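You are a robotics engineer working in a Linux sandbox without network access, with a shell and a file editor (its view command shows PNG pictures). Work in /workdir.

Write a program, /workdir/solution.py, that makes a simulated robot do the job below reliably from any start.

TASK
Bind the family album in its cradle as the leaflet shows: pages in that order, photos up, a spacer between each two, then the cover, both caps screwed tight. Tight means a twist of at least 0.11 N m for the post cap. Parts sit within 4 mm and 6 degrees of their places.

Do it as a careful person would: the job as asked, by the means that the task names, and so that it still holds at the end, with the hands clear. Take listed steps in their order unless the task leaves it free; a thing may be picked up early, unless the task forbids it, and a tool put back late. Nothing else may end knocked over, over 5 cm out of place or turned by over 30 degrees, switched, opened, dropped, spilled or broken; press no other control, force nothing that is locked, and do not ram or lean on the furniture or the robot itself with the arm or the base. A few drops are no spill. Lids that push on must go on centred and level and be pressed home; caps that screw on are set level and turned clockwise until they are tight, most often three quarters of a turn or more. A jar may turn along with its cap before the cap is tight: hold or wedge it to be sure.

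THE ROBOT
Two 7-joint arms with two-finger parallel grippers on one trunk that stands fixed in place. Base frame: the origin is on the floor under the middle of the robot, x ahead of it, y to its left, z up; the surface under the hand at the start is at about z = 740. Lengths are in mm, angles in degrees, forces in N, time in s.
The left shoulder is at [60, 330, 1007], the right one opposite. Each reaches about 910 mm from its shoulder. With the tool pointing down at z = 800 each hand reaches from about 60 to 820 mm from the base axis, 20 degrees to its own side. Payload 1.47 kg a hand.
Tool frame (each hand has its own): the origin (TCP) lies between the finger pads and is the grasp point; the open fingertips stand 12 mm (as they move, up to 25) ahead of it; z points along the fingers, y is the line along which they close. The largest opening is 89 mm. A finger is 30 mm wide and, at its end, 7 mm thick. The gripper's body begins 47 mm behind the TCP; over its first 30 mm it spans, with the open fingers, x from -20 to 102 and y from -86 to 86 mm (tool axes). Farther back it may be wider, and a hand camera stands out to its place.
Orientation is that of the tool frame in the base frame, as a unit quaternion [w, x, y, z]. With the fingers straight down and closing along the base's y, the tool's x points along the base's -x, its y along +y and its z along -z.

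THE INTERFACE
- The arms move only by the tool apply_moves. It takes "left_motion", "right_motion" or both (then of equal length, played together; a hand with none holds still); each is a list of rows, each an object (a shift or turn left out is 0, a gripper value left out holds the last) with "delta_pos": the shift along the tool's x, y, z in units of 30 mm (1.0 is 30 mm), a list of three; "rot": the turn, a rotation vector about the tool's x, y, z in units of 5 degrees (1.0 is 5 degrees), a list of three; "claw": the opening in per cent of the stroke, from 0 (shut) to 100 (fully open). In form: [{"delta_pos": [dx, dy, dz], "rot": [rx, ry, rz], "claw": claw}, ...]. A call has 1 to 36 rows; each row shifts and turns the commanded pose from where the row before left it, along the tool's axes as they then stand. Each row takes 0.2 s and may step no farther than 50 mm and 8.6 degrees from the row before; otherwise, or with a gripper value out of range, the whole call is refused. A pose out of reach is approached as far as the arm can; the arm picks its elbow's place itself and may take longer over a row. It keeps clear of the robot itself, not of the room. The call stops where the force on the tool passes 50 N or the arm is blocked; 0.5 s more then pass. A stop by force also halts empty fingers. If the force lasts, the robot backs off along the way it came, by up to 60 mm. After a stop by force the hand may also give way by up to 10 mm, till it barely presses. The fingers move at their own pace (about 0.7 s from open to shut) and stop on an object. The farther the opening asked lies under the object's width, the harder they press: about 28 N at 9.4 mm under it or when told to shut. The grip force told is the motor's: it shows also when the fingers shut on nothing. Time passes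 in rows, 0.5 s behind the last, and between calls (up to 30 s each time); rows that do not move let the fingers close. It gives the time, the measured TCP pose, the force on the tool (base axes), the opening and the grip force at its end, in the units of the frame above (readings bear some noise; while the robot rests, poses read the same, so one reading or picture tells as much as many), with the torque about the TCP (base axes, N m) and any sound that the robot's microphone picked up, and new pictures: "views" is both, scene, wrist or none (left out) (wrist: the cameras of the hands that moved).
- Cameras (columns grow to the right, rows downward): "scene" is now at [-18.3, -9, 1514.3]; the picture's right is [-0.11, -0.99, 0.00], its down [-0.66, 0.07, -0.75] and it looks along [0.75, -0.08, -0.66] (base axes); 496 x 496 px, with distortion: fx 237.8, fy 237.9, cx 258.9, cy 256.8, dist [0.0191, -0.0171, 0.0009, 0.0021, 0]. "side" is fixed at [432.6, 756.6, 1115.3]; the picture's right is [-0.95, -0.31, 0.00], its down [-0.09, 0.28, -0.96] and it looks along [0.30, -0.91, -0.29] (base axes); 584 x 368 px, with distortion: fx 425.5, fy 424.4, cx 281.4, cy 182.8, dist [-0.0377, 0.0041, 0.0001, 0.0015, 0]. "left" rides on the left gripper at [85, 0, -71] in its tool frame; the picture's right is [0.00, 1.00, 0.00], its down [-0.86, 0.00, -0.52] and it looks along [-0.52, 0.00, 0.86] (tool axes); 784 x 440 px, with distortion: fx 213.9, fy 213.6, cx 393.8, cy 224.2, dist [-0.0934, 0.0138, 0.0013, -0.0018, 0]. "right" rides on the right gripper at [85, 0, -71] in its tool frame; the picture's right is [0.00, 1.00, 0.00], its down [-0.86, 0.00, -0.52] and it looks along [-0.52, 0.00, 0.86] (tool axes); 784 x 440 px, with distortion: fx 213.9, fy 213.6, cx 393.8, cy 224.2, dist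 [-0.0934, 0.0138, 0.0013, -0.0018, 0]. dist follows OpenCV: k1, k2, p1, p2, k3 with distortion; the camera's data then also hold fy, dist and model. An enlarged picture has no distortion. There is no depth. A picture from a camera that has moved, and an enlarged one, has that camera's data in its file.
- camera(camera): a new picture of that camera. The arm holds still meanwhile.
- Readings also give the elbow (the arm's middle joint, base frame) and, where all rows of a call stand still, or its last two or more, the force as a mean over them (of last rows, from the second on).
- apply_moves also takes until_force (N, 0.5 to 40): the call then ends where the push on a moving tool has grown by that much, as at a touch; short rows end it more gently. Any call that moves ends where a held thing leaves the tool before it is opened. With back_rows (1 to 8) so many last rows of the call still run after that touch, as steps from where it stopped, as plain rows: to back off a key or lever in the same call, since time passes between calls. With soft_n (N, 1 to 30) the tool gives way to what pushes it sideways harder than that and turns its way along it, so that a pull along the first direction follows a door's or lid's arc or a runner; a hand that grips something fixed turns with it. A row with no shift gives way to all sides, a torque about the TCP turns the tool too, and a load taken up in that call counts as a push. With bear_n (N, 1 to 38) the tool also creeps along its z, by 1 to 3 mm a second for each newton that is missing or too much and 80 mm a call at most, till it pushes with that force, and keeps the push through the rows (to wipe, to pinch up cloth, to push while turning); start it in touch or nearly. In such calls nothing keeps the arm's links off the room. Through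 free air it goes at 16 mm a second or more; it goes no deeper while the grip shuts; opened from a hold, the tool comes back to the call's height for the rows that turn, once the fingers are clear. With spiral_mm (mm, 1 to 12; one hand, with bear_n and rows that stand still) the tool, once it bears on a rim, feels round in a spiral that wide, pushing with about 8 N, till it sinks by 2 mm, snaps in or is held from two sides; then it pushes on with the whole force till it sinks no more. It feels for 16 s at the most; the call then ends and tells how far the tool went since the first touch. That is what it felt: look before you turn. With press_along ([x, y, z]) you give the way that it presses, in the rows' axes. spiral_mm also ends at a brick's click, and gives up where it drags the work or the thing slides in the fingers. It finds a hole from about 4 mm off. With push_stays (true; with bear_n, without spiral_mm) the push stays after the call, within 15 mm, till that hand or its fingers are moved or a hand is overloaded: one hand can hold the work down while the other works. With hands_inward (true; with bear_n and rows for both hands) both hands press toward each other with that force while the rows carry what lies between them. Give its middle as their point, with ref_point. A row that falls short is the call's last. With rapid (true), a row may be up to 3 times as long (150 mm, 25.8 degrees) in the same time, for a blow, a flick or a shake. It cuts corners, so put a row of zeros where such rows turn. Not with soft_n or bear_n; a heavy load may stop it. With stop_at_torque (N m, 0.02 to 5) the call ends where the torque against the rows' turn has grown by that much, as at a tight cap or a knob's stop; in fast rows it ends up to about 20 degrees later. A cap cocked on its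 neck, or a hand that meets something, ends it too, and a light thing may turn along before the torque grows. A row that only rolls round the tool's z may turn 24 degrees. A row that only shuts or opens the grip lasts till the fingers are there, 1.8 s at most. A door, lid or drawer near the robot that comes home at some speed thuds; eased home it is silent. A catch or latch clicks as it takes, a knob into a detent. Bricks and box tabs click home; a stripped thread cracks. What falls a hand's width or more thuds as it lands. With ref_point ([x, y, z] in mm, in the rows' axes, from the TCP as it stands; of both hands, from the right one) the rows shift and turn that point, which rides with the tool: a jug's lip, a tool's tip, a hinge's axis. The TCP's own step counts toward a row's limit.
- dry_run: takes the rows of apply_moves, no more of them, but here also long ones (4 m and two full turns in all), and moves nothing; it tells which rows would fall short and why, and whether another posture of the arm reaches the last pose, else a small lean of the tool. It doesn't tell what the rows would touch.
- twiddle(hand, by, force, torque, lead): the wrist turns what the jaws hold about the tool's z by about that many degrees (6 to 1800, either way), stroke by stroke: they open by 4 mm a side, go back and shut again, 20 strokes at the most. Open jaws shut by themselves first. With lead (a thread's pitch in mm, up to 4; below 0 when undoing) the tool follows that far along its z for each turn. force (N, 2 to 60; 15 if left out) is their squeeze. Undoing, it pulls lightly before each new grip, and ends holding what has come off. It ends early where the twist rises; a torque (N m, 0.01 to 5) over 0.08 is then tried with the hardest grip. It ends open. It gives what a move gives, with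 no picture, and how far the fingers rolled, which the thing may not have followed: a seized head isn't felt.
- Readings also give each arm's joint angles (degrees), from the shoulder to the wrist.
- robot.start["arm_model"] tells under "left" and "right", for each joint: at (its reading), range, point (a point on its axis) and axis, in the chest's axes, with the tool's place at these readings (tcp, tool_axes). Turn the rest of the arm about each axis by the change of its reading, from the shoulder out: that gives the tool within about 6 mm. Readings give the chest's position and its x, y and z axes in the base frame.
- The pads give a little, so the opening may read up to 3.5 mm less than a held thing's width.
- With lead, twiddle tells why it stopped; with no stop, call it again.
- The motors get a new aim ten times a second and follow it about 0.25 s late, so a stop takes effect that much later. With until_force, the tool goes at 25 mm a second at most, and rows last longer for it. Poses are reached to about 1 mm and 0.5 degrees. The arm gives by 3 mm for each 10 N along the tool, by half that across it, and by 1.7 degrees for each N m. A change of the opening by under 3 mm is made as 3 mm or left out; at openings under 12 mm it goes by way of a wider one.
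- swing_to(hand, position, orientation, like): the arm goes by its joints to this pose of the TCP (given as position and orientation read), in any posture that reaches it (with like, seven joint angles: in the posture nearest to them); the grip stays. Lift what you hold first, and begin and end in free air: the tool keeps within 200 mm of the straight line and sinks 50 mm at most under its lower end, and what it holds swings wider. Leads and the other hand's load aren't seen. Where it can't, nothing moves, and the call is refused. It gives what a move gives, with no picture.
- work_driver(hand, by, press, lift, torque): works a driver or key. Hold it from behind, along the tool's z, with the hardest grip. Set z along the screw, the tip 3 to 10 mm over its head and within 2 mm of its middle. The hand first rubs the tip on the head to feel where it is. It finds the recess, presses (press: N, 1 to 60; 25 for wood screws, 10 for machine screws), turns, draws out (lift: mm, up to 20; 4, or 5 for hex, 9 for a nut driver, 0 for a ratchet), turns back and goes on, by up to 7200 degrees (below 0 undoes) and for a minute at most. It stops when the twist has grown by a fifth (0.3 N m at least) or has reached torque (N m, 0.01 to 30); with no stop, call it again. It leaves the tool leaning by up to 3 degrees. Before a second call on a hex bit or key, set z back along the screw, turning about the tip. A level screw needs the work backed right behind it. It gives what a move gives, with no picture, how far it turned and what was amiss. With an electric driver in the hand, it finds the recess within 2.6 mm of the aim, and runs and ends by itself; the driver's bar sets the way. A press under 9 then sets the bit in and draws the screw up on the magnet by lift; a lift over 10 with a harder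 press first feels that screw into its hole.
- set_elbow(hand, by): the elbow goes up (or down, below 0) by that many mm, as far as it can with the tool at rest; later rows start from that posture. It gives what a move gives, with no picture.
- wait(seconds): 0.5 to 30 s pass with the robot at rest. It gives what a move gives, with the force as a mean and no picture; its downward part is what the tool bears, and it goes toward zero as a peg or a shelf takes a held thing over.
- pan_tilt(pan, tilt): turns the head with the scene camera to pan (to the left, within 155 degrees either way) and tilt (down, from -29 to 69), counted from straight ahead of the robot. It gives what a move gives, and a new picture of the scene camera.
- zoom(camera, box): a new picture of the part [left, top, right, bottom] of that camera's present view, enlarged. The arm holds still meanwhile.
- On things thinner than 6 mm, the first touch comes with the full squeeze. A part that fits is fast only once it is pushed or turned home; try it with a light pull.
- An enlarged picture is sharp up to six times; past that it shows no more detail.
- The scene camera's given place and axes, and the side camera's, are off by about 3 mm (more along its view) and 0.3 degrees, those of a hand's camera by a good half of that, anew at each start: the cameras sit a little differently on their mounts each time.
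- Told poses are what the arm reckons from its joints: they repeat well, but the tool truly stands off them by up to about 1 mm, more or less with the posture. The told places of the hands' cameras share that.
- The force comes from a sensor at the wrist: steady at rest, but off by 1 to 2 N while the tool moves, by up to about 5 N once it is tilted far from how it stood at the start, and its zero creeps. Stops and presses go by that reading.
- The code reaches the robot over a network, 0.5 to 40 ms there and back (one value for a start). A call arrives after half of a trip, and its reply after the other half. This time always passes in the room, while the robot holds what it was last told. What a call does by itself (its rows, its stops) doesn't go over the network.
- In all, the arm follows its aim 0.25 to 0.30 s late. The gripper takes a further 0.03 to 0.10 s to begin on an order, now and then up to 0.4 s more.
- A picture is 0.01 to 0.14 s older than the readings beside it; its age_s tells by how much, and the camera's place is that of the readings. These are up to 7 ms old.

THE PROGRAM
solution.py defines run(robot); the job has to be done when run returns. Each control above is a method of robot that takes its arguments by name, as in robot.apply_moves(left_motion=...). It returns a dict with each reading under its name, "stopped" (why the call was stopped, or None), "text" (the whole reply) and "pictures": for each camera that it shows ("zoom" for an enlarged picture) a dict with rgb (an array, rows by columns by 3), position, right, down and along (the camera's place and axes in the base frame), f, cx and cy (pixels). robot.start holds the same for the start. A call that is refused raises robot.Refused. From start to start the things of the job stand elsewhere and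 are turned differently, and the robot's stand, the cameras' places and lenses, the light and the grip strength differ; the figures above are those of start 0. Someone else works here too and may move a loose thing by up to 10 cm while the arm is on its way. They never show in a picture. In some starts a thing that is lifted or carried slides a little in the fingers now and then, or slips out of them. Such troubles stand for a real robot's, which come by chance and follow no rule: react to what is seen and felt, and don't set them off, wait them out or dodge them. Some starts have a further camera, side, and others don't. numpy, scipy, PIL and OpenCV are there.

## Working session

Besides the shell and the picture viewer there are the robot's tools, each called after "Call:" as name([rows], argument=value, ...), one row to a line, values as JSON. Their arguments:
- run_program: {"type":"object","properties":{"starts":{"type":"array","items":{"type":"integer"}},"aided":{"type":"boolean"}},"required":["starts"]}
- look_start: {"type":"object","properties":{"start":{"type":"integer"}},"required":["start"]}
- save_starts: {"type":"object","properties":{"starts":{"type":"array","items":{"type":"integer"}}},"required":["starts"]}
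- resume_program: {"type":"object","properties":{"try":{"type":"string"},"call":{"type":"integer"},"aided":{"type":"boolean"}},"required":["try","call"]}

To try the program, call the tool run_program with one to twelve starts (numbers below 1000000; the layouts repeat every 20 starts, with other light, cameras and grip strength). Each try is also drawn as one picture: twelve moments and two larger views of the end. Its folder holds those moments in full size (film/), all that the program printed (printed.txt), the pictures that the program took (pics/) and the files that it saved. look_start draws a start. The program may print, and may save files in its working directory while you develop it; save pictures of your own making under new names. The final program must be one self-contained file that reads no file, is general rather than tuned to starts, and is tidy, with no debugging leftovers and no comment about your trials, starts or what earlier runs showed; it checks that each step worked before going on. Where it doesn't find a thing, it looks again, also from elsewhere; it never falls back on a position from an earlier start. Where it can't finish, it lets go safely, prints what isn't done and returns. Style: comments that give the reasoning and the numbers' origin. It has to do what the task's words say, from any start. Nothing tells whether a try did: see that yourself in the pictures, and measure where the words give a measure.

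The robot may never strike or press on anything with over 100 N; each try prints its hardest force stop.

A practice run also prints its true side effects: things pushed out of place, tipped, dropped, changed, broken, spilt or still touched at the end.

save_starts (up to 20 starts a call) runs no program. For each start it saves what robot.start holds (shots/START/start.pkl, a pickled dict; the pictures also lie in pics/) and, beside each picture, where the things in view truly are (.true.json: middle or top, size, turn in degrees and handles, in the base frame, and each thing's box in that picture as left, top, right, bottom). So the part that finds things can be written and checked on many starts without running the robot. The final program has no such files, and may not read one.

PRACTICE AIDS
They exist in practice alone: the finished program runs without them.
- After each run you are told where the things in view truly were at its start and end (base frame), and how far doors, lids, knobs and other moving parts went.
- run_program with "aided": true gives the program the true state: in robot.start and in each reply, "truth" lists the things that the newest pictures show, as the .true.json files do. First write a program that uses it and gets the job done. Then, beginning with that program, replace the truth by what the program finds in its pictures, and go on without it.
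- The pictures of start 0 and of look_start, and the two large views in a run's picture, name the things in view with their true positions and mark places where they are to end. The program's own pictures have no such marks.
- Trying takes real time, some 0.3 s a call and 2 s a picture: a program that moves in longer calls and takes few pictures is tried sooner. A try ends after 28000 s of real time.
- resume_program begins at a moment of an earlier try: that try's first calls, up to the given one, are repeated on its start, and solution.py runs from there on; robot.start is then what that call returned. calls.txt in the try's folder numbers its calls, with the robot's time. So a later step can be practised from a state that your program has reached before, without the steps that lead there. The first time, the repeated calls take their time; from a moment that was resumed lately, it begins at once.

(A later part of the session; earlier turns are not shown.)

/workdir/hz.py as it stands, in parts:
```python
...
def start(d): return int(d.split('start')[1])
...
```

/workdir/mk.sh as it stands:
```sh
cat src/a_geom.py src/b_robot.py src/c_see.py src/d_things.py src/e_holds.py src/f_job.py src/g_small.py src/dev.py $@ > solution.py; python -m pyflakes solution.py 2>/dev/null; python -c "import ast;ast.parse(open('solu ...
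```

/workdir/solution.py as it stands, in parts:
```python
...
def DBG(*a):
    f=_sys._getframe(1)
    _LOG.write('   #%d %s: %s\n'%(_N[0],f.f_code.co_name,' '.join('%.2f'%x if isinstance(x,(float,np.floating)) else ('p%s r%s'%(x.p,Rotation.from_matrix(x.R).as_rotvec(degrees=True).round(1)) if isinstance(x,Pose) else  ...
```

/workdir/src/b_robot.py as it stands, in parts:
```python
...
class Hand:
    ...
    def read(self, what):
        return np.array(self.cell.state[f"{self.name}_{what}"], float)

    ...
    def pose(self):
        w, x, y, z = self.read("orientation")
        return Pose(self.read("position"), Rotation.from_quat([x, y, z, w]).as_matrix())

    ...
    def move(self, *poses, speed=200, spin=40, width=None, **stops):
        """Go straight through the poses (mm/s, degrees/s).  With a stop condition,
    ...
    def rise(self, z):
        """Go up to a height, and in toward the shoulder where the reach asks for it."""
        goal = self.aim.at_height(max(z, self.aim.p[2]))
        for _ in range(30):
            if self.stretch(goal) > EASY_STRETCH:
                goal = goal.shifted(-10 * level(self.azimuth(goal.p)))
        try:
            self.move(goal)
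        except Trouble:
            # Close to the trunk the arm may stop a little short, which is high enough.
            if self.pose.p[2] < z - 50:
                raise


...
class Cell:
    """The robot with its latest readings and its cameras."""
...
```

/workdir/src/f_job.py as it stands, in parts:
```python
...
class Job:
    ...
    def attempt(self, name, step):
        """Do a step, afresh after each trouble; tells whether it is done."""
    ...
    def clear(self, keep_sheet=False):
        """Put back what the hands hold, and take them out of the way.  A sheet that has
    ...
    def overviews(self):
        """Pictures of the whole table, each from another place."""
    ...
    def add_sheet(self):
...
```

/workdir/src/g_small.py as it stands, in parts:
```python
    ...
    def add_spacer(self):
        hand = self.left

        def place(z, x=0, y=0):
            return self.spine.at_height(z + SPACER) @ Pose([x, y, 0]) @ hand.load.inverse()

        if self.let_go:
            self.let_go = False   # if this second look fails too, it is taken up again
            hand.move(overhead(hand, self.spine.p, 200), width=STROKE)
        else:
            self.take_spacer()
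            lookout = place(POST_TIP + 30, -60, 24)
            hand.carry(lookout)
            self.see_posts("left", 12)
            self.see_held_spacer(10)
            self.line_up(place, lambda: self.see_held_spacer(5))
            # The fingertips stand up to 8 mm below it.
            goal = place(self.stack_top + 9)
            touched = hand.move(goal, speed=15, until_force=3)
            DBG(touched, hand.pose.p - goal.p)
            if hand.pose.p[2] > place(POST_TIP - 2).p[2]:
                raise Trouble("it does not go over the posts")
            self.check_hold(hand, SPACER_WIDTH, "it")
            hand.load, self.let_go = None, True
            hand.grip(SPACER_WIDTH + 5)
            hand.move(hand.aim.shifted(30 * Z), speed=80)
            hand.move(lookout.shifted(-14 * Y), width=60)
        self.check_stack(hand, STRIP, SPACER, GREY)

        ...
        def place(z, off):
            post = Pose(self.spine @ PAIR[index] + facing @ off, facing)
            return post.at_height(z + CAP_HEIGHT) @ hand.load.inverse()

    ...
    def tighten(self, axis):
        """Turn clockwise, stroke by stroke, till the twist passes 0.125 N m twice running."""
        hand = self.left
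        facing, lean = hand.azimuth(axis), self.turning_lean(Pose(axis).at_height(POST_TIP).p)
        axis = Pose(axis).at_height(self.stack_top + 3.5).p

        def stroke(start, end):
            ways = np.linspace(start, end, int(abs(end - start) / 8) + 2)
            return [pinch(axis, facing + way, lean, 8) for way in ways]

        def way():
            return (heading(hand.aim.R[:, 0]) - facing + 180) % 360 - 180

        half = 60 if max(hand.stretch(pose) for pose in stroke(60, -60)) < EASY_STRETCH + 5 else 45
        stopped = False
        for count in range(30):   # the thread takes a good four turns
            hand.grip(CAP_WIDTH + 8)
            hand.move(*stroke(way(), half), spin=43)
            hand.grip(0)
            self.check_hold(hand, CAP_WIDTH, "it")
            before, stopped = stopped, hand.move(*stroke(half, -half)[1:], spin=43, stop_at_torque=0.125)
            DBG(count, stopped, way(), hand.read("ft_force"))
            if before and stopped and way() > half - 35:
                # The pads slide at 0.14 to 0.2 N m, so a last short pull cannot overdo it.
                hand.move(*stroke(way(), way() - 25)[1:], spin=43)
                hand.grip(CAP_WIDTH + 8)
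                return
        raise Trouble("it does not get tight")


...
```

Call:
run_program(starts=[200,201,206,220,221,222,223,224,225,226,227,228])

```text
start 200: the program ran to its end; ended at 812 s after 498 calls; force stops 0; side effects: none; picture: runs/046_start200/film.png
truly, at the start (base frame, mm): album page middle [642.0, -302.0, 840.0], turned -7.0 degrees; spacer strip middle [722.0, 285.0, 756.0], turned -90.0 degrees; album page middle [725.0, -312.0, 840.0], turned -7.0 degrees; spacer strip middle [722.0, 230.0, 756.0], turned -90.0 degrees; album page middle [600.0, -298.0, 840.0], turned -7.0 degrees; spacer strip middle [722.0, 175.0, 756.0], turned -90.0 degrees; album page middle [685.0, -307.0, 840.0], turned -7.0 degrees; album cover middle [761.0, -316.0, 840.0], turned 173.0 degrees; post cap middle [621.0, 265.0, 750.0], turned 124.0 degrees; post cap middle [632.0, 195.0, 750.0], turned 90.0 degrees; album back middle [710.0, -30.0, 800.0], turned -90.0 degrees; binding cradle middle [710.0, -30.0, 765.0], turned -90.0 degrees; binding tray middle [700.0, 230.0, 747.0], turned -90.0 degrees; page rack middle [678.0, -306.0, 758.0], turned -97.0 degrees
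truly, at the end (base frame, mm): album page middle [708.0, -28.0, 790.0], turned -91.0 degrees; spacer strip middle [710.0, 51.0, 801.0], turned -90.0 degrees; album page middle [708.0, -28.0, 795.0], turned -91.0 degrees; spacer strip middle [710.0, 50.0, 791.0], turned -91.0 degrees; album page middle [708.0, -27.0, 800.0], turned -90.0 degrees; spacer strip middle [709.0, 50.0, 796.0], turned -91.0 degrees; album page middle [709.0, -27.0, 804.0], turned -90.0 degrees; album cover middle [709.0, -27.0, 806.0], turned -90.0 degrees; post cap middle [749.0, 50.0, 813.0], turned 68.0 degrees; post cap middle [669.0, 50.0, 813.0], turned 23.0 degrees
The album is bound.

start 201: the program ran to its end; ended at 767 s after 478 calls; force stops 0; side effects: none; picture: runs/046_start201/film.png
truly, at the start (base frame, mm): album page middle [492.0, -317.0, 840.0], turned -5.0 degrees; spacer strip middle [559.0, 284.0, 756.0], turned -94.0 degrees; album page middle [576.0, -324.0, 840.0], turned -5.0 degrees; spacer strip middle [555.0, 229.0, 756.0], turned -94.0 degrees; album page middle [451.0, -313.0, 840.0], turned -5.0 degrees; spacer strip middle [551.0, 174.0, 756.0], turned -94.0 degrees; album page middle [536.0, -321.0, 840.0], turned -5.0 degrees; album cover middle [612.0, -327.0, 840.0], turned 174.0 degrees; post cap middle [468.0, 271.0, 750.0], turned 86.0 degrees; post cap middle [463.0, 201.0, 750.0], turned 86.0 degrees; page rack middle [529.0, -320.0, 758.0], turned -95.0 degrees; album back middle [560.0, -30.0, 800.0], turned -90.0 degrees; binding cradle middle [560.0, -30.0, 765.0], turned -90.0 degrees; binding tray middle [533.0, 231.0, 747.0], turned -94.0 degrees
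truly, at the end (base frame, mm): album page middle [559.0, -30.0, 790.0], turned -91.0 degrees; spacer strip middle [561.0, 49.0, 796.0], turned -90.0 degrees; album page middle [560.0, -30.0, 795.0], turned -90.0 degrees; spacer strip middle [561.0, 49.0, 801.0], turned -90.0 degrees; album page middle [560.0, -29.0, 800.0], turned -90.0 degrees; spacer strip middle [561.0, 48.0, 791.0], turned -91.0 degrees; album page middle [560.0, -29.0, 804.0], turned -90.0 degrees; album cover middle [560.0, -29.0, 806.0], turned -90.0 degrees; post cap middle [520.0, 49.0, 813.0], turned 22.0 degrees; post cap middle [600.0, 48.0, 813.0], turned 30.0 degrees; page rack middle [528.0, -320.0, 758.0], turned -95.0 degrees
The album is bound.

start 206: the program ran to its end; ended at 805 s after 497 calls; force stops 0; side effects: none; picture: runs/046_start206/film.png
truly, at the start (base frame, mm): album page middle [635.0, -300.0, 840.0], turned -5.0 degrees; spacer strip middle [724.0, 283.0, 756.0], turned -91.0 degrees; album page middle [718.0, -308.0, 840.0], turned -5.0 degrees; spacer strip middle [724.0, 228.0, 756.0], turned -91.0 degrees; album page middle [593.0, -297.0, 840.0], turned -5.0 degrees; spacer strip middle [723.0, 173.0, 756.0], turned -91.0 degrees; album page middle [678.0, -304.0, 840.0], turned -5.0 degrees; album cover middle [754.0, -311.0, 840.0], turned 174.0 degrees; post cap middle [634.0, 264.0, 750.0], turned 89.0 degrees; post cap middle [633.0, 194.0, 750.0], turned 89.0 degrees; album back middle [710.0, -30.0, 800.0], turned -90.0 degrees; binding cradle middle [710.0, -30.0, 765.0], turned -90.0 degrees; page rack middle [671.0, -303.0, 758.0], turned -95.0 degrees; binding tray middle [702.0, 228.0, 747.0], turned -91.0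 degrees
truly, at the end (base frame, mm): album page middle [709.0, -31.0, 790.0], turned -91.0 degrees; spacer strip middle [711.0, 48.0, 801.0], turned -91.0 degrees; album page middle [709.0, -31.0, 795.0], turned -91.0 degrees; spacer strip middle [711.0, 47.0, 791.0], turned -91.0 degrees; album page middle [709.0, -30.0, 800.0], turned -91.0 degrees; spacer strip middle [710.0, 48.0, 796.0], turned -91.0 degrees; album page middle [709.0, -30.0, 804.0], turned -91.0 degrees; album cover middle [710.0, -30.0, 806.0], turned -91.0 degrees; post cap middle [670.0, 48.0, 813.0], turned 24.0 degrees; post cap middle [750.0, 47.0, 813.0], turned 36.0 degrees
The album is bound.

start 220: the program ran to its end; ended at 839 s after 514 calls; force stops 0; side effects: none; picture: runs/046_start220/film.png
truly, at the start (base frame, mm): album page middle [642.0, -302.0, 840.0], turned -7.0 degrees; spacer strip middle [722.0, 285.0, 756.0], turned -90.0 degrees; album page middle [725.0, -312.0, 840.0], turned -7.0 degrees; spacer strip middle [722.0, 230.0, 756.0], turned -90.0 degrees; album page middle [600.0, -298.0, 840.0], turned -7.0 degrees; spacer strip middle [722.0, 175.0, 756.0], turned -90.0 degrees; album page middle [685.0, -307.0, 840.0], turned -7.0 degrees; album cover middle [761.0, -316.0, 840.0], turned 173.0 degrees; post cap middle [621.0, 265.0, 750.0], turned 124.0 degrees; post cap middle [632.0, 195.0, 750.0], turned 90.0 degrees; album back middle [710.0, -30.0, 800.0], turned -90.0 degrees; binding cradle middle [710.0, -30.0, 765.0], turned -90.0 degrees; binding tray middle [700.0, 230.0, 747.0], turned -90.0 degrees; page rack middle [678.0, -306.0, 758.0], turned -97.0 degrees
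truly, at the end (base frame, mm): album page middle [710.0, -30.0, 790.0], turned -91.0 degrees; spacer strip middle [712.0, 48.0, 791.0], turned -91.0 degrees; album page middle [709.0, -30.0, 795.0], turned -91.0 degrees; spacer strip middle [712.0, 49.0, 796.0], turned -91.0 degrees; album page middle [710.0, -29.0, 800.0], turned -91.0 degrees; spacer strip middle [710.0, 49.0, 801.0], turned -91.0 degrees; album page middle [709.0, -29.0, 804.0], turned -91.0 degrees; album cover middle [710.0, -29.0, 806.0], turned -91.0 degrees; post cap middle [671.0, 49.0, 813.0], turned 74.0 degrees; post cap middle [751.0, 48.0, 813.0], turned 45.0 degrees
the near cap: it is not where it was
The album is bound.

start 221: the program ran to its end; ended at 758 s after 488 calls; force stops 0; side effects: none; picture: runs/046_start221/film.png
truly, at the start (base frame, mm): album page middle [492.0, -317.0, 840.0], turned -5.0 degrees; spacer strip middle [559.0, 284.0, 756.0], turned -94.0 degrees; album page middle [576.0, -324.0, 840.0], turned -5.0 degrees; spacer strip middle [555.0, 229.0, 756.0], turned -94.0 degrees; album page middle [451.0, -313.0, 840.0], turned -5.0 degrees; spacer strip middle [551.0, 174.0, 756.0], turned -94.0 degrees; album page middle [536.0, -321.0, 840.0], turned -5.0 degrees; album cover middle [612.0, -327.0, 840.0], turned 174.0 degrees; post cap middle [468.0, 271.0, 750.0], turned 86.0 degrees; post cap middle [463.0, 201.0, 750.0], turned 86.0 degrees; album back middle [560.0, -30.0, 800.0], turned -90.0 degrees; binding cradle middle [560.0, -30.0, 765.0], turned -90.0 degrees; binding tray middle [533.0, 231.0, 747.0], turned -94.0 degrees; page rack middle [529.0, -320.0, 758.0], turned -95.0 degrees; album leaflet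 middle [857.0, 75.0, 873.0], turned -84.0 degrees
truly, at the end (base frame, mm): album page middle [559.0, -29.0, 790.0], turned -90.0 degrees; spacer strip middle [560.0, 49.0, 796.0], turned -90.0 degrees; album page middle [558.0, -29.0, 795.0], turned -90.0 degrees; spacer strip middle [559.0, 49.0, 801.0], turned -90.0 degrees; album page middle [559.0, -29.0, 800.0], turned -90.0 degrees; spacer strip middle [560.0, 49.0, 791.0], turned -90.0 degrees; album page middle [559.0, -29.0, 804.0], turned -90.0 degrees; album cover middle [559.0, -29.0, 806.0], turned -90.0 degrees; post cap middle [599.0, 49.0, 813.0], turned 29.0 degrees; post cap middle [519.0, 49.0, 813.0], turned 22.0 degrees; page rack middle [529.0, -320.0, 758.0], turned -95.0 degrees
The album is bound.

start 222: the program ran to its end; ended at 786 s after 498 calls; force stops 0; side effects: none; picture: runs/046_start222/film.png
truly, at the start (base frame, mm): album page middle [430.0, -271.0, 840.0], turned -9.0 degrees; spacer strip middle [522.0, 335.0, 756.0], turned -90.0 degrees; album page middle [513.0, -285.0, 840.0], turned -9.0 degrees; spacer strip middle [522.0, 280.0, 756.0], turned -90.0 degrees; album page middle [389.0, -264.0, 840.0], turned -9.0 degrees; spacer strip middle [522.0, 225.0, 756.0], turned -90.0 degrees; album page middle [473.0, -278.0, 840.0], turned -9.0 degrees; album cover middle [548.0, -291.0, 840.0], turned 170.0 degrees; post cap middle [432.0, 315.0, 750.0], turned 90.0 degrees; post cap middle [432.0, 245.0, 750.0], turned 90.0 degrees; album back middle [510.0, 20.0, 800.0], turned -90.0 degrees; binding cradle middle [510.0, 20.0, 765.0], turned -90.0 degrees; binding tray middle [500.0, 280.0, 747.0], turned -90.0 degrees;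 page rack middle [466.0, -277.0, 758.0], turned -99.0 degrees; album leaflet middle [790.0, 53.0, 873.0], turned -106.0 degrees
truly, at the end (base frame, mm): album page middle [509.0, 21.0, 790.0], turned -90.0 degrees; spacer strip middle [510.0, 100.0, 801.0], turned -90.0 degrees; album page middle [509.0, 21.0, 795.0], turned -90.0 degrees; spacer strip middle [510.0, 100.0, 791.0], turned -90.0 degrees; album page middle [510.0, 22.0, 800.0], turned -90.0 degrees; spacer strip middle [510.0, 100.0, 796.0], turned -90.0 degrees; album page middle [510.0, 22.0, 804.0], turned -90.0 degrees; album cover middle [510.0, 22.0, 806.0], turned -90.0 degrees; post cap middle [469.0, 99.0, 813.0], turned 20.0 degrees; post cap middle [549.0, 99.0, 813.0], turned 114.0 degrees; page rack middle [466.0, -277.0, 758.0], turned -99.0 degrees; binding tray middle [500.0, 280.0, 747.0], turned -90.0 degrees
the far cap: it is not where it was
The album is bound.

start 223: the program ran to its end; ended at 777 s after 489 calls; force stops 0; side effects: none; picture: runs/046_start223/film.png
truly, at the start (base frame, mm): album page middle [493.0, -163.0, 840.0], turned -10.0 degrees; spacer strip middle [572.0, 435.0, 756.0], turned -90.0 degrees; album page middle [576.0, -178.0, 840.0], turned -10.0 degrees; spacer strip middle [572.0, 380.0, 756.0], turned -90.0 degrees; album page middle [452.0, -156.0, 840.0], turned -10.0 degrees; spacer strip middle [572.0, 325.0, 756.0], turned -90.0 degrees; album page middle [536.0, -171.0, 840.0], turned -10.0 degrees; album cover middle [611.0, -184.0, 840.0], turned 169.0 degrees; post cap middle [482.0, 415.0, 750.0], turned 90.0 degrees; post cap middle [482.0, 345.0, 750.0], turned 90.0 degrees; album back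 middle [560.0, 120.0, 800.0], turned -90.0 degrees; binding cradle middle [560.0, 120.0, 765.0], turned -90.0 degrees
truly, at the end (base frame, mm): album page middle [560.0, 121.0, 790.0], turned -91.0 degrees; spacer strip middle [561.0, 200.0, 801.0], turned -90.0 degrees; album page middle [559.0, 121.0, 795.0], turned -90.0 degrees; spacer strip middle [561.0, 200.0, 796.0], turned -90.0 degrees; album page middle [560.0, 122.0, 800.0], turned -90.0 degrees; spacer strip middle [561.0, 199.0, 791.0], turned -91.0 degrees; album page middle [560.0, 122.0, 804.0], turned -90.0 degrees; album cover middle [560.0, 122.0, 806.0], turned -90.0 degrees; post cap middle [521.0, 200.0, 813.0], turned 29.0 degrees; post cap middle [601.0, 199.0, 813.0], turned 32.0 degrees; binding tray middle [550.0, 380.0, 747.0], turned -90.0 degrees
page 4: the right hand did not get to [ 531. -196.  978.]: stopped in row 5 (right hand): the held thing left the tool; the commanded pose is now the measured one
The album is bound.

start 224: the program ran to its end; ended at 814 s after 507 calls; force stops 0; side effects: none; picture: runs/046_start224/film.png
truly, at the start (base frame, mm): album page middle [603.0, -221.0, 840.0], turned 8.0 degrees; spacer strip middle [699.0, 377.0, 756.0], turned -99.0 degrees; album page middle [686.0, -210.0, 840.0], turned 8.0 degrees; spacer strip middle [691.0, 323.0, 756.0], turned -99.0 degrees; album page middle [562.0, -227.0, 840.0], turned 8.0 degrees; spacer strip middle [682.0, 269.0, 756.0], turned -99.0 degrees; album page middle [646.0, -216.0, 840.0], turned 8.0 degrees; album cover middle [722.0, -205.0, 840.0], turned -173.0 degrees; post cap middle [607.0, 372.0, 750.0], turned 81.0 degrees; post cap middle [581.0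, 314.0, 750.0], turned 28.0 degrees; album back middle [660.0, 70.0, 800.0], turned -90.0 degrees; page rack middle [639.0, -216.0, 758.0], turned -82.0 degrees; binding cradle middle [660.0, 70.0, 765.0], turned -90.0 degrees
truly, at the end (base frame, mm): album page middle [659.0, 70.0, 790.0], turned -90.0 degrees; spacer strip middle [661.0, 149.0, 796.0], turned -91.0 degrees; album page middle [659.0, 70.0, 795.0], turned -90.0 degrees; spacer strip middle [661.0, 148.0, 791.0], turned -90.0 degrees; album page middle [659.0, 71.0, 800.0], turned -91.0 degrees; spacer strip middle [662.0, 149.0, 801.0], turned -91.0 degrees; album page middle [659.0, 71.0, 804.0], turned -91.0 degrees; album cover middle [660.0, 71.0, 806.0], turned -91.0 degrees; post cap middle [701.0, 148.0, 813.0], turned 41.0 degrees; post cap middle [621.0, 149.0, 813.0], turned -17.0 degrees
the cover: it does not go over the posts
The album is bound.

start 225: the program ran to its end; ended at 789 s after 503 calls; force stops 0; side effects: none; picture: runs/046_start225/film.png
truly, at the start (base frame, mm): album page middle [546.0, -373.0, 840.0], turned 1.0 degrees; spacer strip middle [602.0, 233.0, 756.0], turned -93.0 degrees; album page middle [630.0, -371.0, 840.0], turned 1.0 degrees; spacer strip middle [599.0, 178.0, 756.0], turned -93.0 degrees; album page middle [504.0, -374.0, 840.0], turned 1.0 degrees; spacer strip middle [597.0, 123.0, 756.0], turned -93.0 degrees; album page middle [589.0, -372.0, 840.0], turned 1.0 degrees; album cover middle [665.0, -370.0, 840.0], turned -179.0 degrees; post cap middle [498.0, 205.0, 750.0], turned 91.0 degrees; post cap middle [505.0, 135.0, 750.0], turned -169.0 degrees; album back middle [610.0, -80.0, 800.0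], turned -90.0 degrees; binding cradle middle [610.0, -80.0, 765.0], turned -90.0 degrees; binding tray middle [577.0, 179.0, 747.0], turned -93.0 degrees; page rack middle [582.0, -372.0, 758.0], turned -89.0 degrees
truly, at the end (base frame, mm): album page middle [610.0, -80.0, 790.0], turned -91.0 degrees; spacer strip middle [611.0, -1.0, 796.0], turned -90.0 degrees; album page middle [610.0, -79.0, 795.0], turned -90.0 degrees; spacer strip middle [610.0, -1.0, 801.0], turned -90.0 degrees; album page middle [609.0, -79.0, 800.0], turned -90.0 degrees; spacer strip middle [611.0, -1.0, 791.0], turned -91.0 degrees; album page middle [610.0, -79.0, 804.0], turned -90.0 degrees; album cover middle [610.0, -79.0, 806.0], turned -90.0 degrees; post cap middle [651.0, -2.0, 813.0], turned 45.0 degrees; post cap middle [571.0, -1.0, 813.0], turned 138.0 degrees; page rack middle [582.0, -372.0, 758.0], turned -89.0 degrees
The album is bound.

start 226: the program ran to its end; ended at 817 s after 503 calls; force stops 0; side effects: none; picture: runs/046_start226/film.png
truly, at the start (base frame, mm): album page middle [635.0, -300.0, 840.0], turned -5.0 degrees; spacer strip middle [724.0, 283.0, 756.0], turned -91.0 degrees; album page middle [718.0, -307.0, 840.0], turned -5.0 degrees; spacer strip middle [724.0, 228.0, 756.0], turned -91.0 degrees; album page middle [593.0, -297.0, 840.0], turned -5.0 degrees; spacer strip middle [723.0, 173.0, 756.0], turned -91.0 degrees; album page middle [678.0, -304.0, 840.0], turned -5.0 degrees; album cover middle [754.0, -310.0, 840.0], turned 174.0 degrees; post cap middle [634.0, 264.0, 750.0], turned 89.0 degrees; post cap middle [633.0, 194.0, 750.0], turned 89.0 degrees; page rack middle [671.0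, -303.0, 758.0], turned -95.0 degrees
truly, at the end (base frame, mm): album page middle [709.0, -30.0, 790.0], turned -91.0 degrees; spacer strip middle [711.0, 49.0, 801.0], turned -91.0 degrees; album page middle [709.0, -29.0, 795.0], turned -91.0 degrees; spacer strip middle [711.0, 49.0, 796.0], turned -91.0 degrees; album page middle [710.0, -29.0, 800.0], turned -91.0 degrees; spacer strip middle [712.0, 49.0, 791.0], turned -91.0 degrees; album page middle [710.0, -29.0, 804.0], turned -91.0 degrees; album cover middle [710.0, -29.0, 806.0], turned -91.0 degrees; post cap middle [751.0, 48.0, 813.0], turned 20.0 degrees; post cap middle [671.0, 49.0, 813.0], turned 25.0 degrees
page 3: the right hand did not get to [ 593. -321.  977.]: stopped in row 5 (right hand): the held thing left the tool; the commanded pose is now the measured one
The album is bound.

start 227: the program ran to its end; ended at 770 s after 473 calls; force stops 0; side effects: none; picture: runs/046_start227/film.png
truly, at the start (base frame, mm): album page middle [605.0, -192.0, 840.0], turned 7.0 degrees; spacer strip middle [678.0, 436.0, 756.0], turned -101.0 degrees; album page middle [689.0, -183.0, 840.0], turned 7.0 degrees; spacer strip middle [668.0, 382.0, 756.0], turned -101.0 degrees; album page middle [563.0, -197.0, 840.0], turned 7.0 degrees; spacer strip middle [658.0, 328.0, 756.0], turned -101.0 degrees; album page middle [648.0, -187.0, 840.0], turned 7.0 degrees; album cover middle [724.0, -178.0, 840.0], turned -174.0 degrees; post cap middle [587.0, 441.0, 750.0], turned 64.0 degrees; post cap middle [564.0, 379.0, 750.0], turned -120.0 degrees; album back middle [660.0, 120.0, 800.0], turned -90.0 degrees; binding cradle middle [660.0, 120.0, 765.0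], turned -90.0 degrees
truly, at the end (base frame, mm): album page middle [659.0, 121.0, 790.0], turned -91.0 degrees; spacer strip middle [660.0, 200.0, 801.0], turned -90.0 degrees; album page middle [659.0, 121.0, 795.0], turned -91.0 degrees; spacer strip middle [660.0, 200.0, 791.0], turned -90.0 degrees; album page middle [659.0, 122.0, 800.0], turned -90.0 degrees; spacer strip middle [661.0, 200.0, 796.0], turned -90.0 degrees; album page middle [659.0, 122.0, 804.0], turned -90.0 degrees; album cover middle [660.0, 122.0, 806.0], turned -90.0 degrees; post cap middle [620.0, 199.0, 813.0], turned 19.0 degrees; post cap middle [700.0, 199.0, 813.0], turned -154.0 degrees
truly, parts that move: brown carton back bottom flap turns from 90 (shut) to 0 (open) degrees: 0 at the start, 0 to 0 on the way, 0 at the end; brown carton left bottom flap turns from 90 (shut) to 0 (open) degrees: 0 at the start, 0 to 0 on the way, 0 at the end
The album is bound.

start 228: the program ran to its end; ended at 784 s after 475 calls; force stops 0; side effects: none; picture: runs/046_start228/film.png
truly, at the start (base frame, mm): album page middle [579.0, -292.0, 840.0], turned 25.0 degrees; spacer strip middle [710.0, 329.0, 756.0], turned -99.0 degrees; album page middle [656.0, -257.0, 840.0], turned 25.0 degrees; spacer strip middle [701.0, 275.0, 756.0], turned -99.0 degrees; album page middle [541.0, -310.0, 840.0], turned 25.0 degrees; spacer strip middle [692.0, 220.0, 756.0], turned -99.0 degrees; album page middle [619.0, -274.0, 840.0], turned 25.0 degrees; album cover middle [688.0, -242.0, 840.0], turned -156.0 degrees; post cap middle [618.0, 323.0, 750.0], turned 81.0 degrees; post cap middle [607.0, 254.0, 750.0], turned 81.0 degrees; page rack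 middle [612.0, -277.0, 758.0], turned -65.0 degrees; album back middle [660.0, 20.0, 800.0], turned -90.0 degrees; binding cradle middle [660.0, 20.0, 765.0], turned -90.0 degrees
truly, at the end (base frame, mm): album page middle [659.0, 19.0, 790.0], turned -91.0 degrees; spacer strip middle [662.0, 99.0, 801.0], turned -91.0 degrees; album page middle [659.0, 20.0, 795.0], turned -91.0 degrees; spacer strip middle [662.0, 98.0, 791.0], turned -90.0 degrees; album page middle [660.0, 21.0, 800.0], turned -91.0 degrees; spacer strip middle [662.0, 99.0, 796.0], turned -91.0 degrees; album page middle [660.0, 21.0, 804.0], turned -91.0 degrees; album cover middle [661.0, 21.0, 806.0], turned -91.0 degrees; post cap middle [621.0, 98.0, 813.0], turned 25.0 degrees; post cap middle [701.0, 97.0, 813.0], turned 31.0 degrees
truly, parts that move: brown carton back bottom flap turns from 90 (shut) to 0 (open) degrees: 0 at the start, 0 to 0 on the way, 0 at the end; brown carton left bottom flap turns from 90 (shut) to 0 (open) degrees: 0 at the start, 0 to 0 on the way, 0 at the end
The album is bound.
```

```bash
cd /workdir && cp -r src bak/src_046 && python - <<'E'
def sub(f,a,b):
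    s=open(f).read(); assert s.count(a)==1,(f,a,s.count(a)); open(f,'w').write(s.replace(a,b))
sub('src/g_small.py','''            goal = place(self.stack_top + 9)
            touched = hand.move(goal, speed=15, until_force=3)
            DBG(touched, hand.pose.p - goal.p)
''','''            hand.move(place(self.stack_top + 9), speed=15, until_force=3)
''')
sub('src/g_small.py','for count in range(30):','for _ in range(30):')
sub('src/g_small.py','DBG(count, stopped','DBG(_, stopped')
E
cat > final.sh <<'E'
cat src/a_geom.py src/b_robot.py src/c_see.py src/d_things.py src/e_holds.py src/f_job.py src/g_small.py | grep -v '^ *DBG(' > solution.py
python -c "import ast;ast.parse(open('solution.py').read())"; wc solution.py; grep -n 'DBG\|_sys' solution.py
E
sh final.sh; cp solution.py bak/solution_046_clean.py
grep -H "left the tool" runs/*/log.txt | grep -v TROUBLE | sed 's/runs.//; s/.log.txt//; s/ q\[[^]]*\]//; s/ F\[.*T\[[^]]*\]//; s/the held thing.*//' | cut -c1-170
```

```text
 1488  8824 71321 solution.py
019_start0:87 t127 l add_spacer:972<run:1060 p[709.6, 46.2, 848.0] w0.0 g22  stopped in row 1 (left hand): 
020_start0:260 t370 l swing:202<park:679 p[597.7, 177.3, 1050.6] w6.4 g0 like[-31, -32, 2, 124, 1, 88, -30] stopped (right hand): 
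025_start1:261 t364 r draw_sheet:797<add_sheet:884 p[610.5, -351.3, 968.4] w0.0 g23  stopped in row 1 (right hand): 
025_start8:103 t151 r draw_sheet:796<add_sheet:884 p[676.6, -274.5, 968.4] w0.0 g23  stopped in row 4 (right hand): 
029_start7:218 t319 r carry:249<draw_sheet:964 p[649.4, -210.7, 975.7] w0.0 g23  stopped in row 5 (right hand): 
032_start13:40 t66 r carry:249<draw_sheet:979 p[630.1, -226.1, 975.0] w0.0 g20  stopped in row 5 (right hand): 
032_start13:228 t344 r carry:249<draw_sheet:979 p[672.2, -225.5, 977.1] w0.0 g23  stopped in row 5 (right hand): 
032_start13:406 t576 l rise:267<pick:1159 p[669.0, 317.6, 806.9] w0.0 g21  stopped in row 1 (left hand): 
032_start13:428 t605 l rise:267<pick:1159 p[667.9, 315.4, 875.2] w0.0 g22  stopped in row 2 (left hand): 
032_start18:216 t308 r carry:249<draw_sheet:979 p[551.4, -251.5, 976.6] w0.0 g16  stopped in row 5 (right hand): 
032_start18:314 t449 l rise:267<pick:1159 p[479.8, 293.5, 875.6] w0.0 g18  stopped in row 2 (left hand): 
035_start1:61 t91 l pick:1170<tumble:1322 p[500.2, 277.5, 779.8] w0.0 g23  stopped in row 1 (left hand): 
035_start1:83 t122 l pick:1170<tumble:1322 p[495.5, 266.1, 780.3] w0.0 g23  stopped in row 1 (left hand): 
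036_start101:42 t66 r carry:249<draw_sheet:996 p[493.8, -341.3, 980.2] w0.0 g23  stopped in row 5 (right hand): 
036_start19:44 t72 r carry:249<draw_sheet:998 p[446.5, -208.1, 1147.3] w0.0 g21  stopped in row 8 (right hand): 
037_start203:160 t228 r carry:249<draw_sheet:996 p[447.1, -180.1, 977.4] w0.0 g22  stopped in row 5 (right hand): 
037_start210:254 t364 r carry:249<draw_sheet:996 p[610.7, -231.4, 975.4] w0.0 g21  stopped in row 5 (right hand): 
037_start210:325 t463 l carry:249<set_cap:1382 p[541.8, 201.8, 868.5] w0.0 g20  stopped in row 5 (left hand): 
045_start214:310 t453 l rise:281<pick:1211 p[531.9, 304.3, 800.8] w0.0 g23  stopped in row 1 (left hand): 
045_start216:44 t68 r carry:263<draw_sheet:1022 p[465.2, -292.9, 1146.2] w0.0 g22  stopped in row 3 (right hand): 
045_start219:218 t322 r carry:263<draw_sheet:1022 p[452.6, -186.4, 1146.7] w0.0 g23  stopped in row 10 (right hand): 
046_start223:228 t322 r carry:268<draw_sheet:1025 p[531.2, -196.0, 977.1] w0.0 g19  stopped in row 5 (right hand): 
046_start226:164 t246 r carry:268<draw_sheet:1025 p[592.9, -320.8, 976.9] w0.0 g22  stopped in row 5 (right hand): 
```

```bash
cd /workdir && ls runs/046_start223/ | head -100 | tr '\n' ' '; ls runs/045_start219/ | tr '\n' ' '; cat tile.py; cat hz.py
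```

```text
001_overviews.jpg 001_overviews.pkl 002_see_leaflet.jpg 002_see_leaflet.pkl 003_overviews.jpg 003_overviews.pkl 004_overviews.jpg 004_overviews.pkl 005_calibrate.jpg 005_calibrate.pkl 006_calibrate.jpg 006_calibrate.pkl 007_calibrate.jpg 007_calibrate.pkl 008_calibrate.jpg 008_calibrate.pkl 009_calibrate.jpg 009_calibrate.pkl 010_calibrate.jpg 010_calibrate.pkl 011_overviews.jpg 011_overviews.pkl 012_see_rack.jpg 012_see_rack.pkl 013_draw_sheet.jpg 013_draw_sheet.pkl 014_pass_sheet.jpg 014_pass_sheet.pkl 015_see_posts.jpg 015_see_posts.pkl 016_see_holes.jpg 016_see_holes.pkl 017_see_holes.jpg 017_see_holes.pkl 018_check_stack.jpg 018_check_stack.pkl 019_find_parts.jpg 019_find_parts.pkl 020_take_spacer.jpg 020_take_spacer.pkl 021_see_posts.jpg 021_see_posts.pkl 022_see_held_spacer.jpg 022_see_held_spacer.pkl 023_see_held_spacer.jpg 023_see_held_spacer.pkl 024_see_held_spacer.jpg 024_see_held_spacer.pkl 025_check_stack.jpg 025_check_stack.pkl 026_draw_sheet.jpg 026_draw_sheet.pkl 027_pass_sheet.jpg 027_pass_sheet.pkl 028_see_posts.jpg 028_see_posts.pkl 029_see_holes.jpg 029_see_holes.pkl 030_see_holes.jpg 030_see_holes.pkl 031_check_stack.jpg 031_check_stack.pkl 032_find_parts.jpg 032_find_parts.pkl 033_take_spacer.jpg 033_take_spacer.pkl 034_see_posts.jpg 034_see_posts.pkl 035_see_held_spacer.jpg 035_see_held_spacer.pkl 036_see_held_spacer.jpg 036_see_held_spacer.pkl 037_check_stack.jpg 037_check_stack.pkl 038_draw_sheet.jpg 038_draw_sheet.pkl 039_pass_sheet.jpg 039_pass_sheet.pkl 040_see_posts.jpg 040_see_posts.pkl 041_see_holes.jpg 041_see_holes.pkl 042_see_holes.jpg 042_see_holes.pkl 043_see_holes.jpg 043_see_holes.pkl 044_see_holes.jpg 044_see_holes.pkl 045_check_stack.jpg 045_check_stack.pkl 046_find_parts.jpg 046_find_parts.pkl 047_take_spacer.jpg 047_take_spacer.pkl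 048_see_posts.jpg 048_see_posts.pkl 049_see_held_spacer.jpg 049_see_held_spacer.pkl 050_see_held_spacer.jpg 050_see_held_spacer.pkl 001_overviews.jpg 001_overviews.pkl 002_see_leaflet.jpg 002_see_leaflet.pkl 003_overviews.jpg 003_overviews.pkl 004_overviews.jpg 004_overviews.pkl 005_calibrate.jpg 005_calibrate.pkl 006_calibrate.jpg 006_calibrate.pkl 007_calibrate.jpg 007_calibrate.pkl 008_calibrate.jpg 008_calibrate.pkl 009_calibrate.jpg 009_calibrate.pkl 010_calibrate.jpg 010_calibrate.pkl 011_overviews.jpg 011_overviews.pkl 012_see_rack.jpg 012_see_rack.pkl 013_draw_sheet.jpg 013_draw_sheet.pkl 014_pass_sheet.jpg 014_pass_sheet.pkl 015_see_posts.jpg 015_see_posts.pkl 016_see_holes.jpg 016_see_holes.pkl 017_see_holes.jpg 017_see_holes.pkl 018_check_stack.jpg 018_check_stack.pkl 019_find_parts.jpg 019_find_parts.pkl 020_take_spacer.jpg 020_take_spacer.pkl 021_see_posts.jpg 021_see_posts.pkl 022_see_held_spacer.jpg 022_see_held_spacer.pkl 023_see_held_spacer.jpg 023_see_held_spacer.pkl 024_check_stack.jpg 024_check_stack.pkl 025_draw_sheet.jpg 025_draw_sheet.pkl 026_pass_sheet.jpg 026_pass_sheet.pkl 027_see_posts.jpg 027_see_posts.pkl 028_see_holes.jpg 028_see_holes.pkl 029_see_holes.jpg 029_see_holes.pkl 030_check_stack.jpg 030_check_stack.pkl 031_find_parts.jpg 031_find_parts.pkl 032_take_spacer.jpg 032_take_spacer.pkl 033_see_posts.jpg 033_see_posts.pkl 034_see_held_spacer.jpg 034_see_held_spacer.pkl 035_see_held_spacer.jpg 035_see_held_spacer.pkl 036_check_stack.jpg 036_check_stack.pkl 037_draw_sheet.jpg 037_draw_sheet.pkl 038_pass_sheet.jpg 038_pass_sheet.pkl 039_see_posts.jpg 039_see_posts.pkl 040_see_holes.jpg 040_see_holes.pkl 041_see_holes.jpg 041_see_holes.pkl 042_check_stack.jpg 042_check_stack.pkl 043_find_parts.jpg 043_find_parts.pkl 044_take_spacer.jpg 044_take_spacer.pkl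 045_see_posts.jpg 045_see_posts.pkl 046_see_held_spacer.jpg 046_see_held_spacer.pkl 047_see_held_spacer.jpg 047_see_held_spacer.pkl 048_check_stack.jpg 048_check_stack.pkl 049_draw_sheet.jpg 049_draw_sheet.pkl 050_draw_sheet.jpg 050_draw_sheet.pkl 051_overviews.jpg 051_overviews.pkl 052_see_rack.jpg 052_see_rack.pkl 053_overviews.jpg 053_overviews.pkl 054_see_rack.jpg 054_see_rack.pkl 055_draw_sheet.jpg 055_draw_sheet.pkl 056_overviews.jpg 056_overviews.pkl 057_see_rack.jpg 057_see_rack.pkl 058_overviews.jpg 058_overviews.pkl 059_see_rack.jpg 059_see_rack.pkl 060_draw_sheet.jpg 060_draw_sheet.pkl 061_overviews.jpg 061_overviews.pkl 062_see_rack.jpg 062_see_rack.pkl 063_overviews.jpg 063_overviews.pkl 064_see_rack.jpg 064_see_rack.pkl 065_draw_sheet.jpg 065_draw_sheet.pkl 066_overviews.jpg 066_overviews.pkl 067_see_rack.jpg 067_see_rack.pkl 068_overviews.jpg 068_overviews.pkl 069_see_rack.jpg 069_see_rack.pkl 070_draw_sheet.jpg 070_draw_sheet.pkl 071_overviews.jpg 071_overviews.pkl 072_see_rack.jpg 072_see_rack.pkl 073_overviews.jpg 073_overviews.pkl 074_see_rack.jpg 074_see_rack.pkl 075_draw_sheet.jpg 075_draw_sheet.pkl 076_overviews.jpg 076_overviews.pkl 077_see_rack.jpg 077_see_rack.pkl 078_overviews.jpg 078_overviews.pkl 079_see_rack.jpg 079_see_rack.pkl 080_draw_sheet.jpg 080_draw_sheet.pkl calls.txt film film.png log.txt pics printed.txt solution.py import cv2,sys,numpy as np
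# tile.py out ncols scale files...
out=sys.argv[1]; nc=int(sys.argv[2]); sc=float(sys.argv[3])
ims=[]
for f in sys.argv[4:]:
    im=cv2.imread(f)
    if sc!=1: im=cv2.resize(im,None,fx=sc,fy=sc,interpolation=cv2.INTER_AREA if sc<1 else cv2.INTER_CUBIC)
    cv2.putText(im,'/'.join(f.split('/')[-1:])[:-4],(3,14),0,0.5,(0,255,255),1)
    ims.append(im)
h=max(i.shape[0] for i in ims); w=max(i.shape[1] for i in ims)
ims=[cv2.copyMakeBorder(i,0,h-i.shape[0],0,w-i.shape[1],0) for i in ims]
while len(ims)%nc: ims.append(np.zeros_like(ims[0]))
cv2.imwrite(out,np.vstack([np.hstack(ims[i:i+nc]) for i in range(0,len(ims),nc)]))
exec(open('off.py').read()); exec(open('src/e_holds.py').read())
import sys as _sys,re,os
LOG=[]
def DBG(*a): LOG.append(a)
RUNS=sorted(glob.glob('runs/029*')+glob.glob('runs/032*')+glob.glob('runs/036*')+glob.glob('runs/037*'))
NAMES=('pink','blue','green','yellow','cover')
def logp(d,pat):
    for l in open(d+'/log.txt'):
        m=re.match(r'\s+#(\d+) '+pat+r'.*?p\[([^\]]*)\] r\[([^\]]*)\]',l)
        if m: yield int(m.group(1)),Pose([float(x) for x in m.group(2).split()],Rotation.from_rotvec([float(x) for x in m.group(3).split()],degrees=True).as_matrix()),l
def start(d): return int(d.split('start')[1])
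def sheets(d):
    f=sorted(glob.glob(d+'/*see_rack.pkl'))
    if not f: return None
    v=ldv(f[0]); T=rack_truth(start(d)); out={}
    for n in NAMES:
        s=Sheet(n,np.zeros(3),2); 
        sc,p=scan(v,sheet_end(28,4),T[n],10,2)[0]
        out[n]=Sheet(n,sheet_colour(v,p),COVER if n=='cover' else PAGE); out[n].pose=T[n]
    return out
def cast(v,g):
    w=copy.copy(v); w.rgb=np.clip(v.rgb*np.array(g),0,255).astype(np.uint8); w.tones=tones(w.rgb); return w
CASTS=[(1,1,1),(1.25,1.15,1.05),(1.05,1.15,1.25),(.9,.8,.7),(.7,.8,.9)]
def pmap(f,xs):
    import multiprocessing as mp
    cv2.setNumThreads(1)
    with mp.Pool(os.cpu_count()) as P: return P.map(f,xs,1)
```

```bash
cd /workdir && cat off.py; python tile.py v/a.jpg 2 0.9 runs/046_start223/014_pass_sheet.jpg runs/046_start223/027_pass_sheet.jpg runs/046_start223/039_pass_sheet.jpg runs/045_start219/078_overviews.jpg; ls runs/046_start223/*pass_sheet.jpg
```

```text
# offline helpers
import pickle,glob,sys
exec(open('/workdir/src/a_geom.py').read()); exec(open('/workdir/src/b_robot.py').read()); exec(open('/workdir/src/c_see.py').read()); exec(open('/workdir/src/x0.py').read().replace('TABLE=740.','').replace('def plan_pick','def old_plan').replace('def observer','def old_obs')); exec(open('/workdir/src/d_things.py').read()); exec(open('/workdir/src/tab.py').read())
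np.set_printoptions(precision=2,suppress=True,linewidth=170)
def ldv(f):
    d=pickle.load(open(f if f.endswith('.pkl') else glob.glob(f+'*.pkl')[0],'rb')); v=View(d['pic'],d['camera'])
    if 'pose' in d: v.pose=Pose(*d['pose'])
    pass; v.d=d; return v
def hp(v,h):
    s=v.d['state']; w,x,y,z=s[h+'_orientation']; return Pose(s[h+'_position'],Rotation.from_quat([x,y,z,w]).as_matrix())
def draw(v,polys=(),pts=(),sc=1,im=None):
    if im is None: im=cv2.resize(v.rgb[:,:,::-1],None,fx=sc,fy=sc,interpolation=cv2.INTER_CUBIC)
    for P in polys:
        cv2.polylines(im,[np.round(((v.project(P)+.5)*sc-.5)*16).astype(np.int32)],True,(0,255,0),1,cv2.LINE_AA,4)
    for p in pts:
        cv2.drawMarker(im,tuple(int(round(x)) for x in (v.project(p)+.5)*sc-.5),(255,0,255),cv2.MARKER_CROSS,9,1)
    return im
OUT=np.array([[-90,-65,0],[-90,65,0],[90,65,0],[90,-65,0.]])
def rectify(v,frame,ra,rb,res,grid=0):
    A,B=np.meshgrid(np.arange(ra[0],ra[1],res),np.arange(rb[1],rb[0],-res))
    uv=v.project(frame@np.stack([A,B,0*A],-1)).astype(np.float32)
    im=cv2.remap(v.rgb[:,:,::-1].copy(),uv[...,0],uv[...,1],cv2.INTER_CUBIC)
    if grid:
        ov=im.copy()
        for x in range(int(np.ceil(ra[0]/grid))*grid,int(ra[1]),grid):
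            c=int(round((x-ra[0])/res)); cv2.line(ov,(c,0),(c,im.shape[0]),(255,255,0),1)
            for q in(im,ov): cv2.putText(q,str(x),(c+1,10),0,0.33,(0,255,255),1)
        for x in range(int(np.ceil(rb[0]/grid))*grid,int(rb[1]),grid):
            c=int(round((rb[1]-x)/res)); cv2.line(ov,(0,c),(im.shape[1],c),(255,255,0),1)
            for q in(im,ov): cv2.putText(q,str(x),(1,c-1),0,0.33,(0,255,255),1)
        im=cv2.addWeighted(im,0.7,ov,0.3,0)
    return im
def tru(run,name):
    T=pickle.load(open(run+'/T.pkl','rb')); return sorted([t for t in T if t['name']==name],key=lambda t:t['centre'])
def hcat(ims):
    h=max(i.shape[0] for i in ims); return np.hstack([cv2.copyMakeBorder(i,0,h-i.shape[0],0,2,0) for i in ims])
def vcat(ims):
    w=max(i.shape[1] for i in ims); return np.vstack([cv2.copyMakeBorder(i,0,2,0,w-i.shape[1],0) for i in ims])
def DBG(*a): print('[%s]'%' '.join('%.2f'%x for x in a),end='')
import json
def layout(s):
    T={}
    for f in glob.glob(f'/workdir/shots/{s%20}/pics/*.true.json'):
        for t in json.load(open(f))['things']:
            if 'size' in t: T[(t['name'],tuple(t['centre']))]=t
    return [T[k] for k in sorted(T)]
def rack_truth(s):
    L=layout(s); pg=[t for t in L if t['name']=='album page']; cv=[t for t in L if t['name']=='album cover']
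    yaw=pg[0]['yaw']; out={}
    for n,t in zip(('green','pink','yellow','blue','cover'),pg+cv):
        p=standing(0,0,5 if n!='cover' else 0.5).turned(Z,yaw); p.p=np.array(t['centre'],float); p=p.shifted(p.R[:,2]*(-0.5 if t['size'][2]>4 else 1)); out[n]=p
    return out
def hue(c):
    c=np.asarray(c); u=c[...,1]/2**.5; v=(c[...,1]+2*c[...,2])/6**.5
    return np.degrees(np.arctan2(v,u)),np.hypot(u,v)
def fc(c): h,s=hue(c); return '%.1f/%4.0f/%.2f'%(c[0],h,s)
runs/046_start223/014_pass_sheet.jpg
runs/046_start223/027_pass_sheet.jpg
runs/046_start223/039_pass_sheet.jpg
runs/046_start223/054_pass_sheet.jpg
runs/046_start223/060_pass_sheet.jpg
```

View /workdir/v/a.jpg

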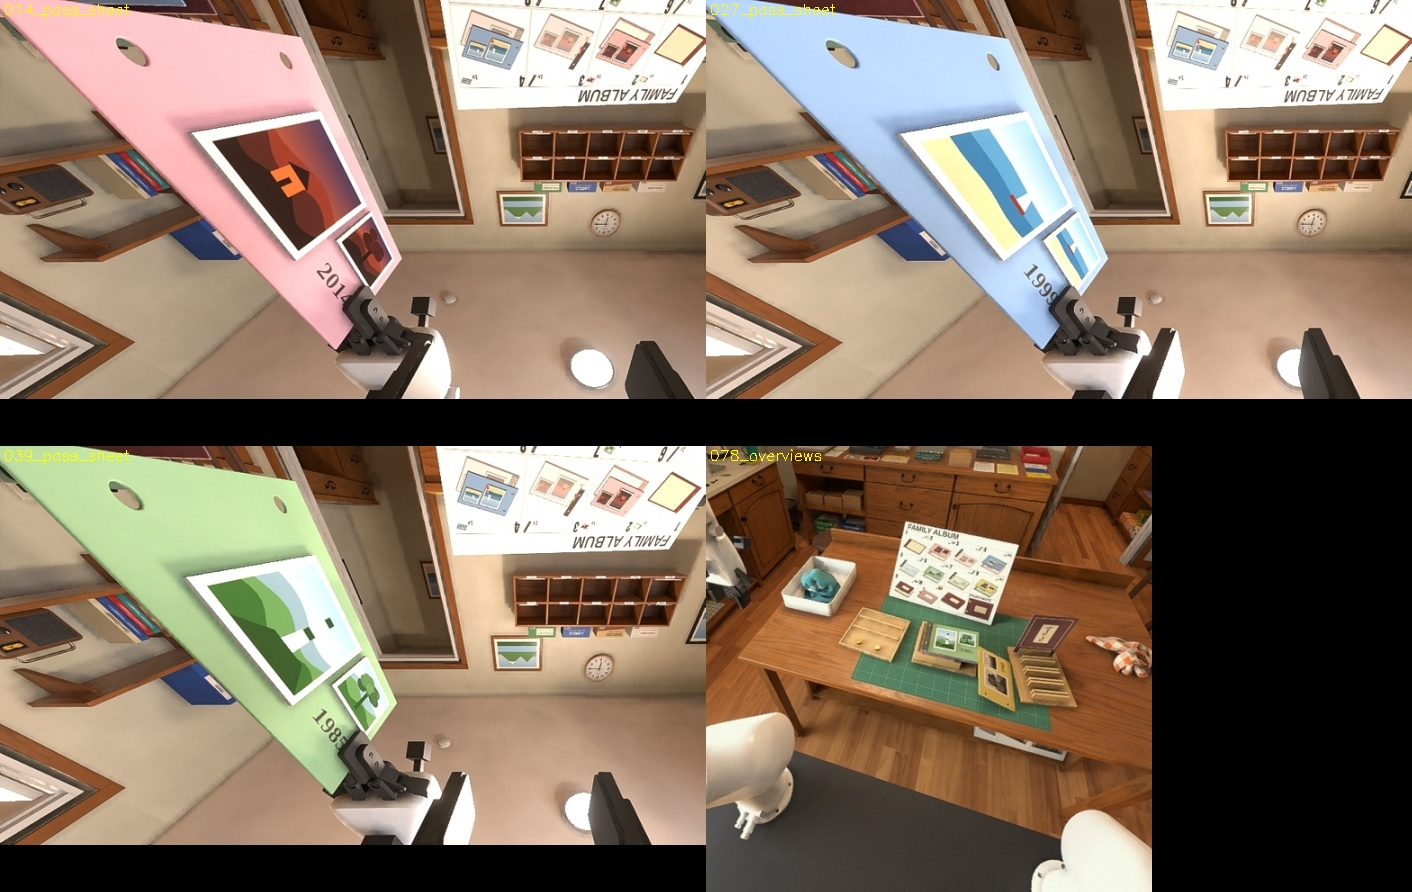

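```bash
cd /workdir && cat > src/drop.py <<'E'

# practice harness: let sheets go in mid-carry
DROPS={}; _call3=Cell.call; _JOB=[None]
def _dropcall(self,control,**a):
    job=_JOB[0]
    f=_sys._getframe(2)
    if job and control=='apply_moves' and 'right_motion' in a and f.f_code.co_name=='carry' and len(f.f_locals['poses'])==11:
        k=5-len(job.sheets)
        if k in DROPS:
            share=DROPS.pop(k); rows=a['right_motion']; j=int(share*len(rows))
            rows=[dict(r) for r in rows[:j+3]]
            rows[j]['claw']=9
            r=_call3(self,control,right_motion=rows)
            r=_call3(self,control,right_motion=[{'claw':0}])
            r=dict(r); r['stopped']='DROPPED %d at %.2f'%(k,share); print(r['stopped'],self.right.pose.p.round())
            return r
    return _call3(self,control,**a)
Cell.call=_dropcall
_init=Job.__init__
def _init2(self,robot):
    _init(self,robot); _JOB[0]=self
    self.rng=np.random.default_rng(int(abs(sum(robot.start['pictures']['scene']['position']))*1000)%100000)
    plan_drops(self)
Job.__init__=_init2
def plan_drops(job): pass
E
cat > src/x10.py <<'E'
def plan_drops(job):
    DROPS[int(job.rng.integers(0,4))]=job.rng.uniform(0.03,0.62)
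def run(robot):
    job=Job(robot)
    job.attempt('ready',job.get_ready)
    for i in range(5):
        try:
            job.let_go=False; job.again=0
            job.add_sheet()
            job.attempt('sp',job.add_spacer)
        except Trouble as why:
            print(why); job.clear()
            if 'DROPPED' in str(why): break
    for v in job.overviews(): pass
    _pk.dump(dict(sheets=[(s.name,s.colour,s.thickness,None if s.pose is None else (s.pose.p,s.pose.R)) for s in job.sheets],top=None if job.top is None else (job.top.name,job.top.colour,job.top.thickness),stack_top=job.stack_top,spine=(job.spine.p,job.spine.R),tray=(job.tray.p,job.tray.R),err=(job.left.mount_error,job.right.mount_error),calls=_C[0]),open('job.pk','wb'))
    print('calls',_C[0])
E
sh mk.sh src/drop.py src/x10.py
```

```text
(no output)
```

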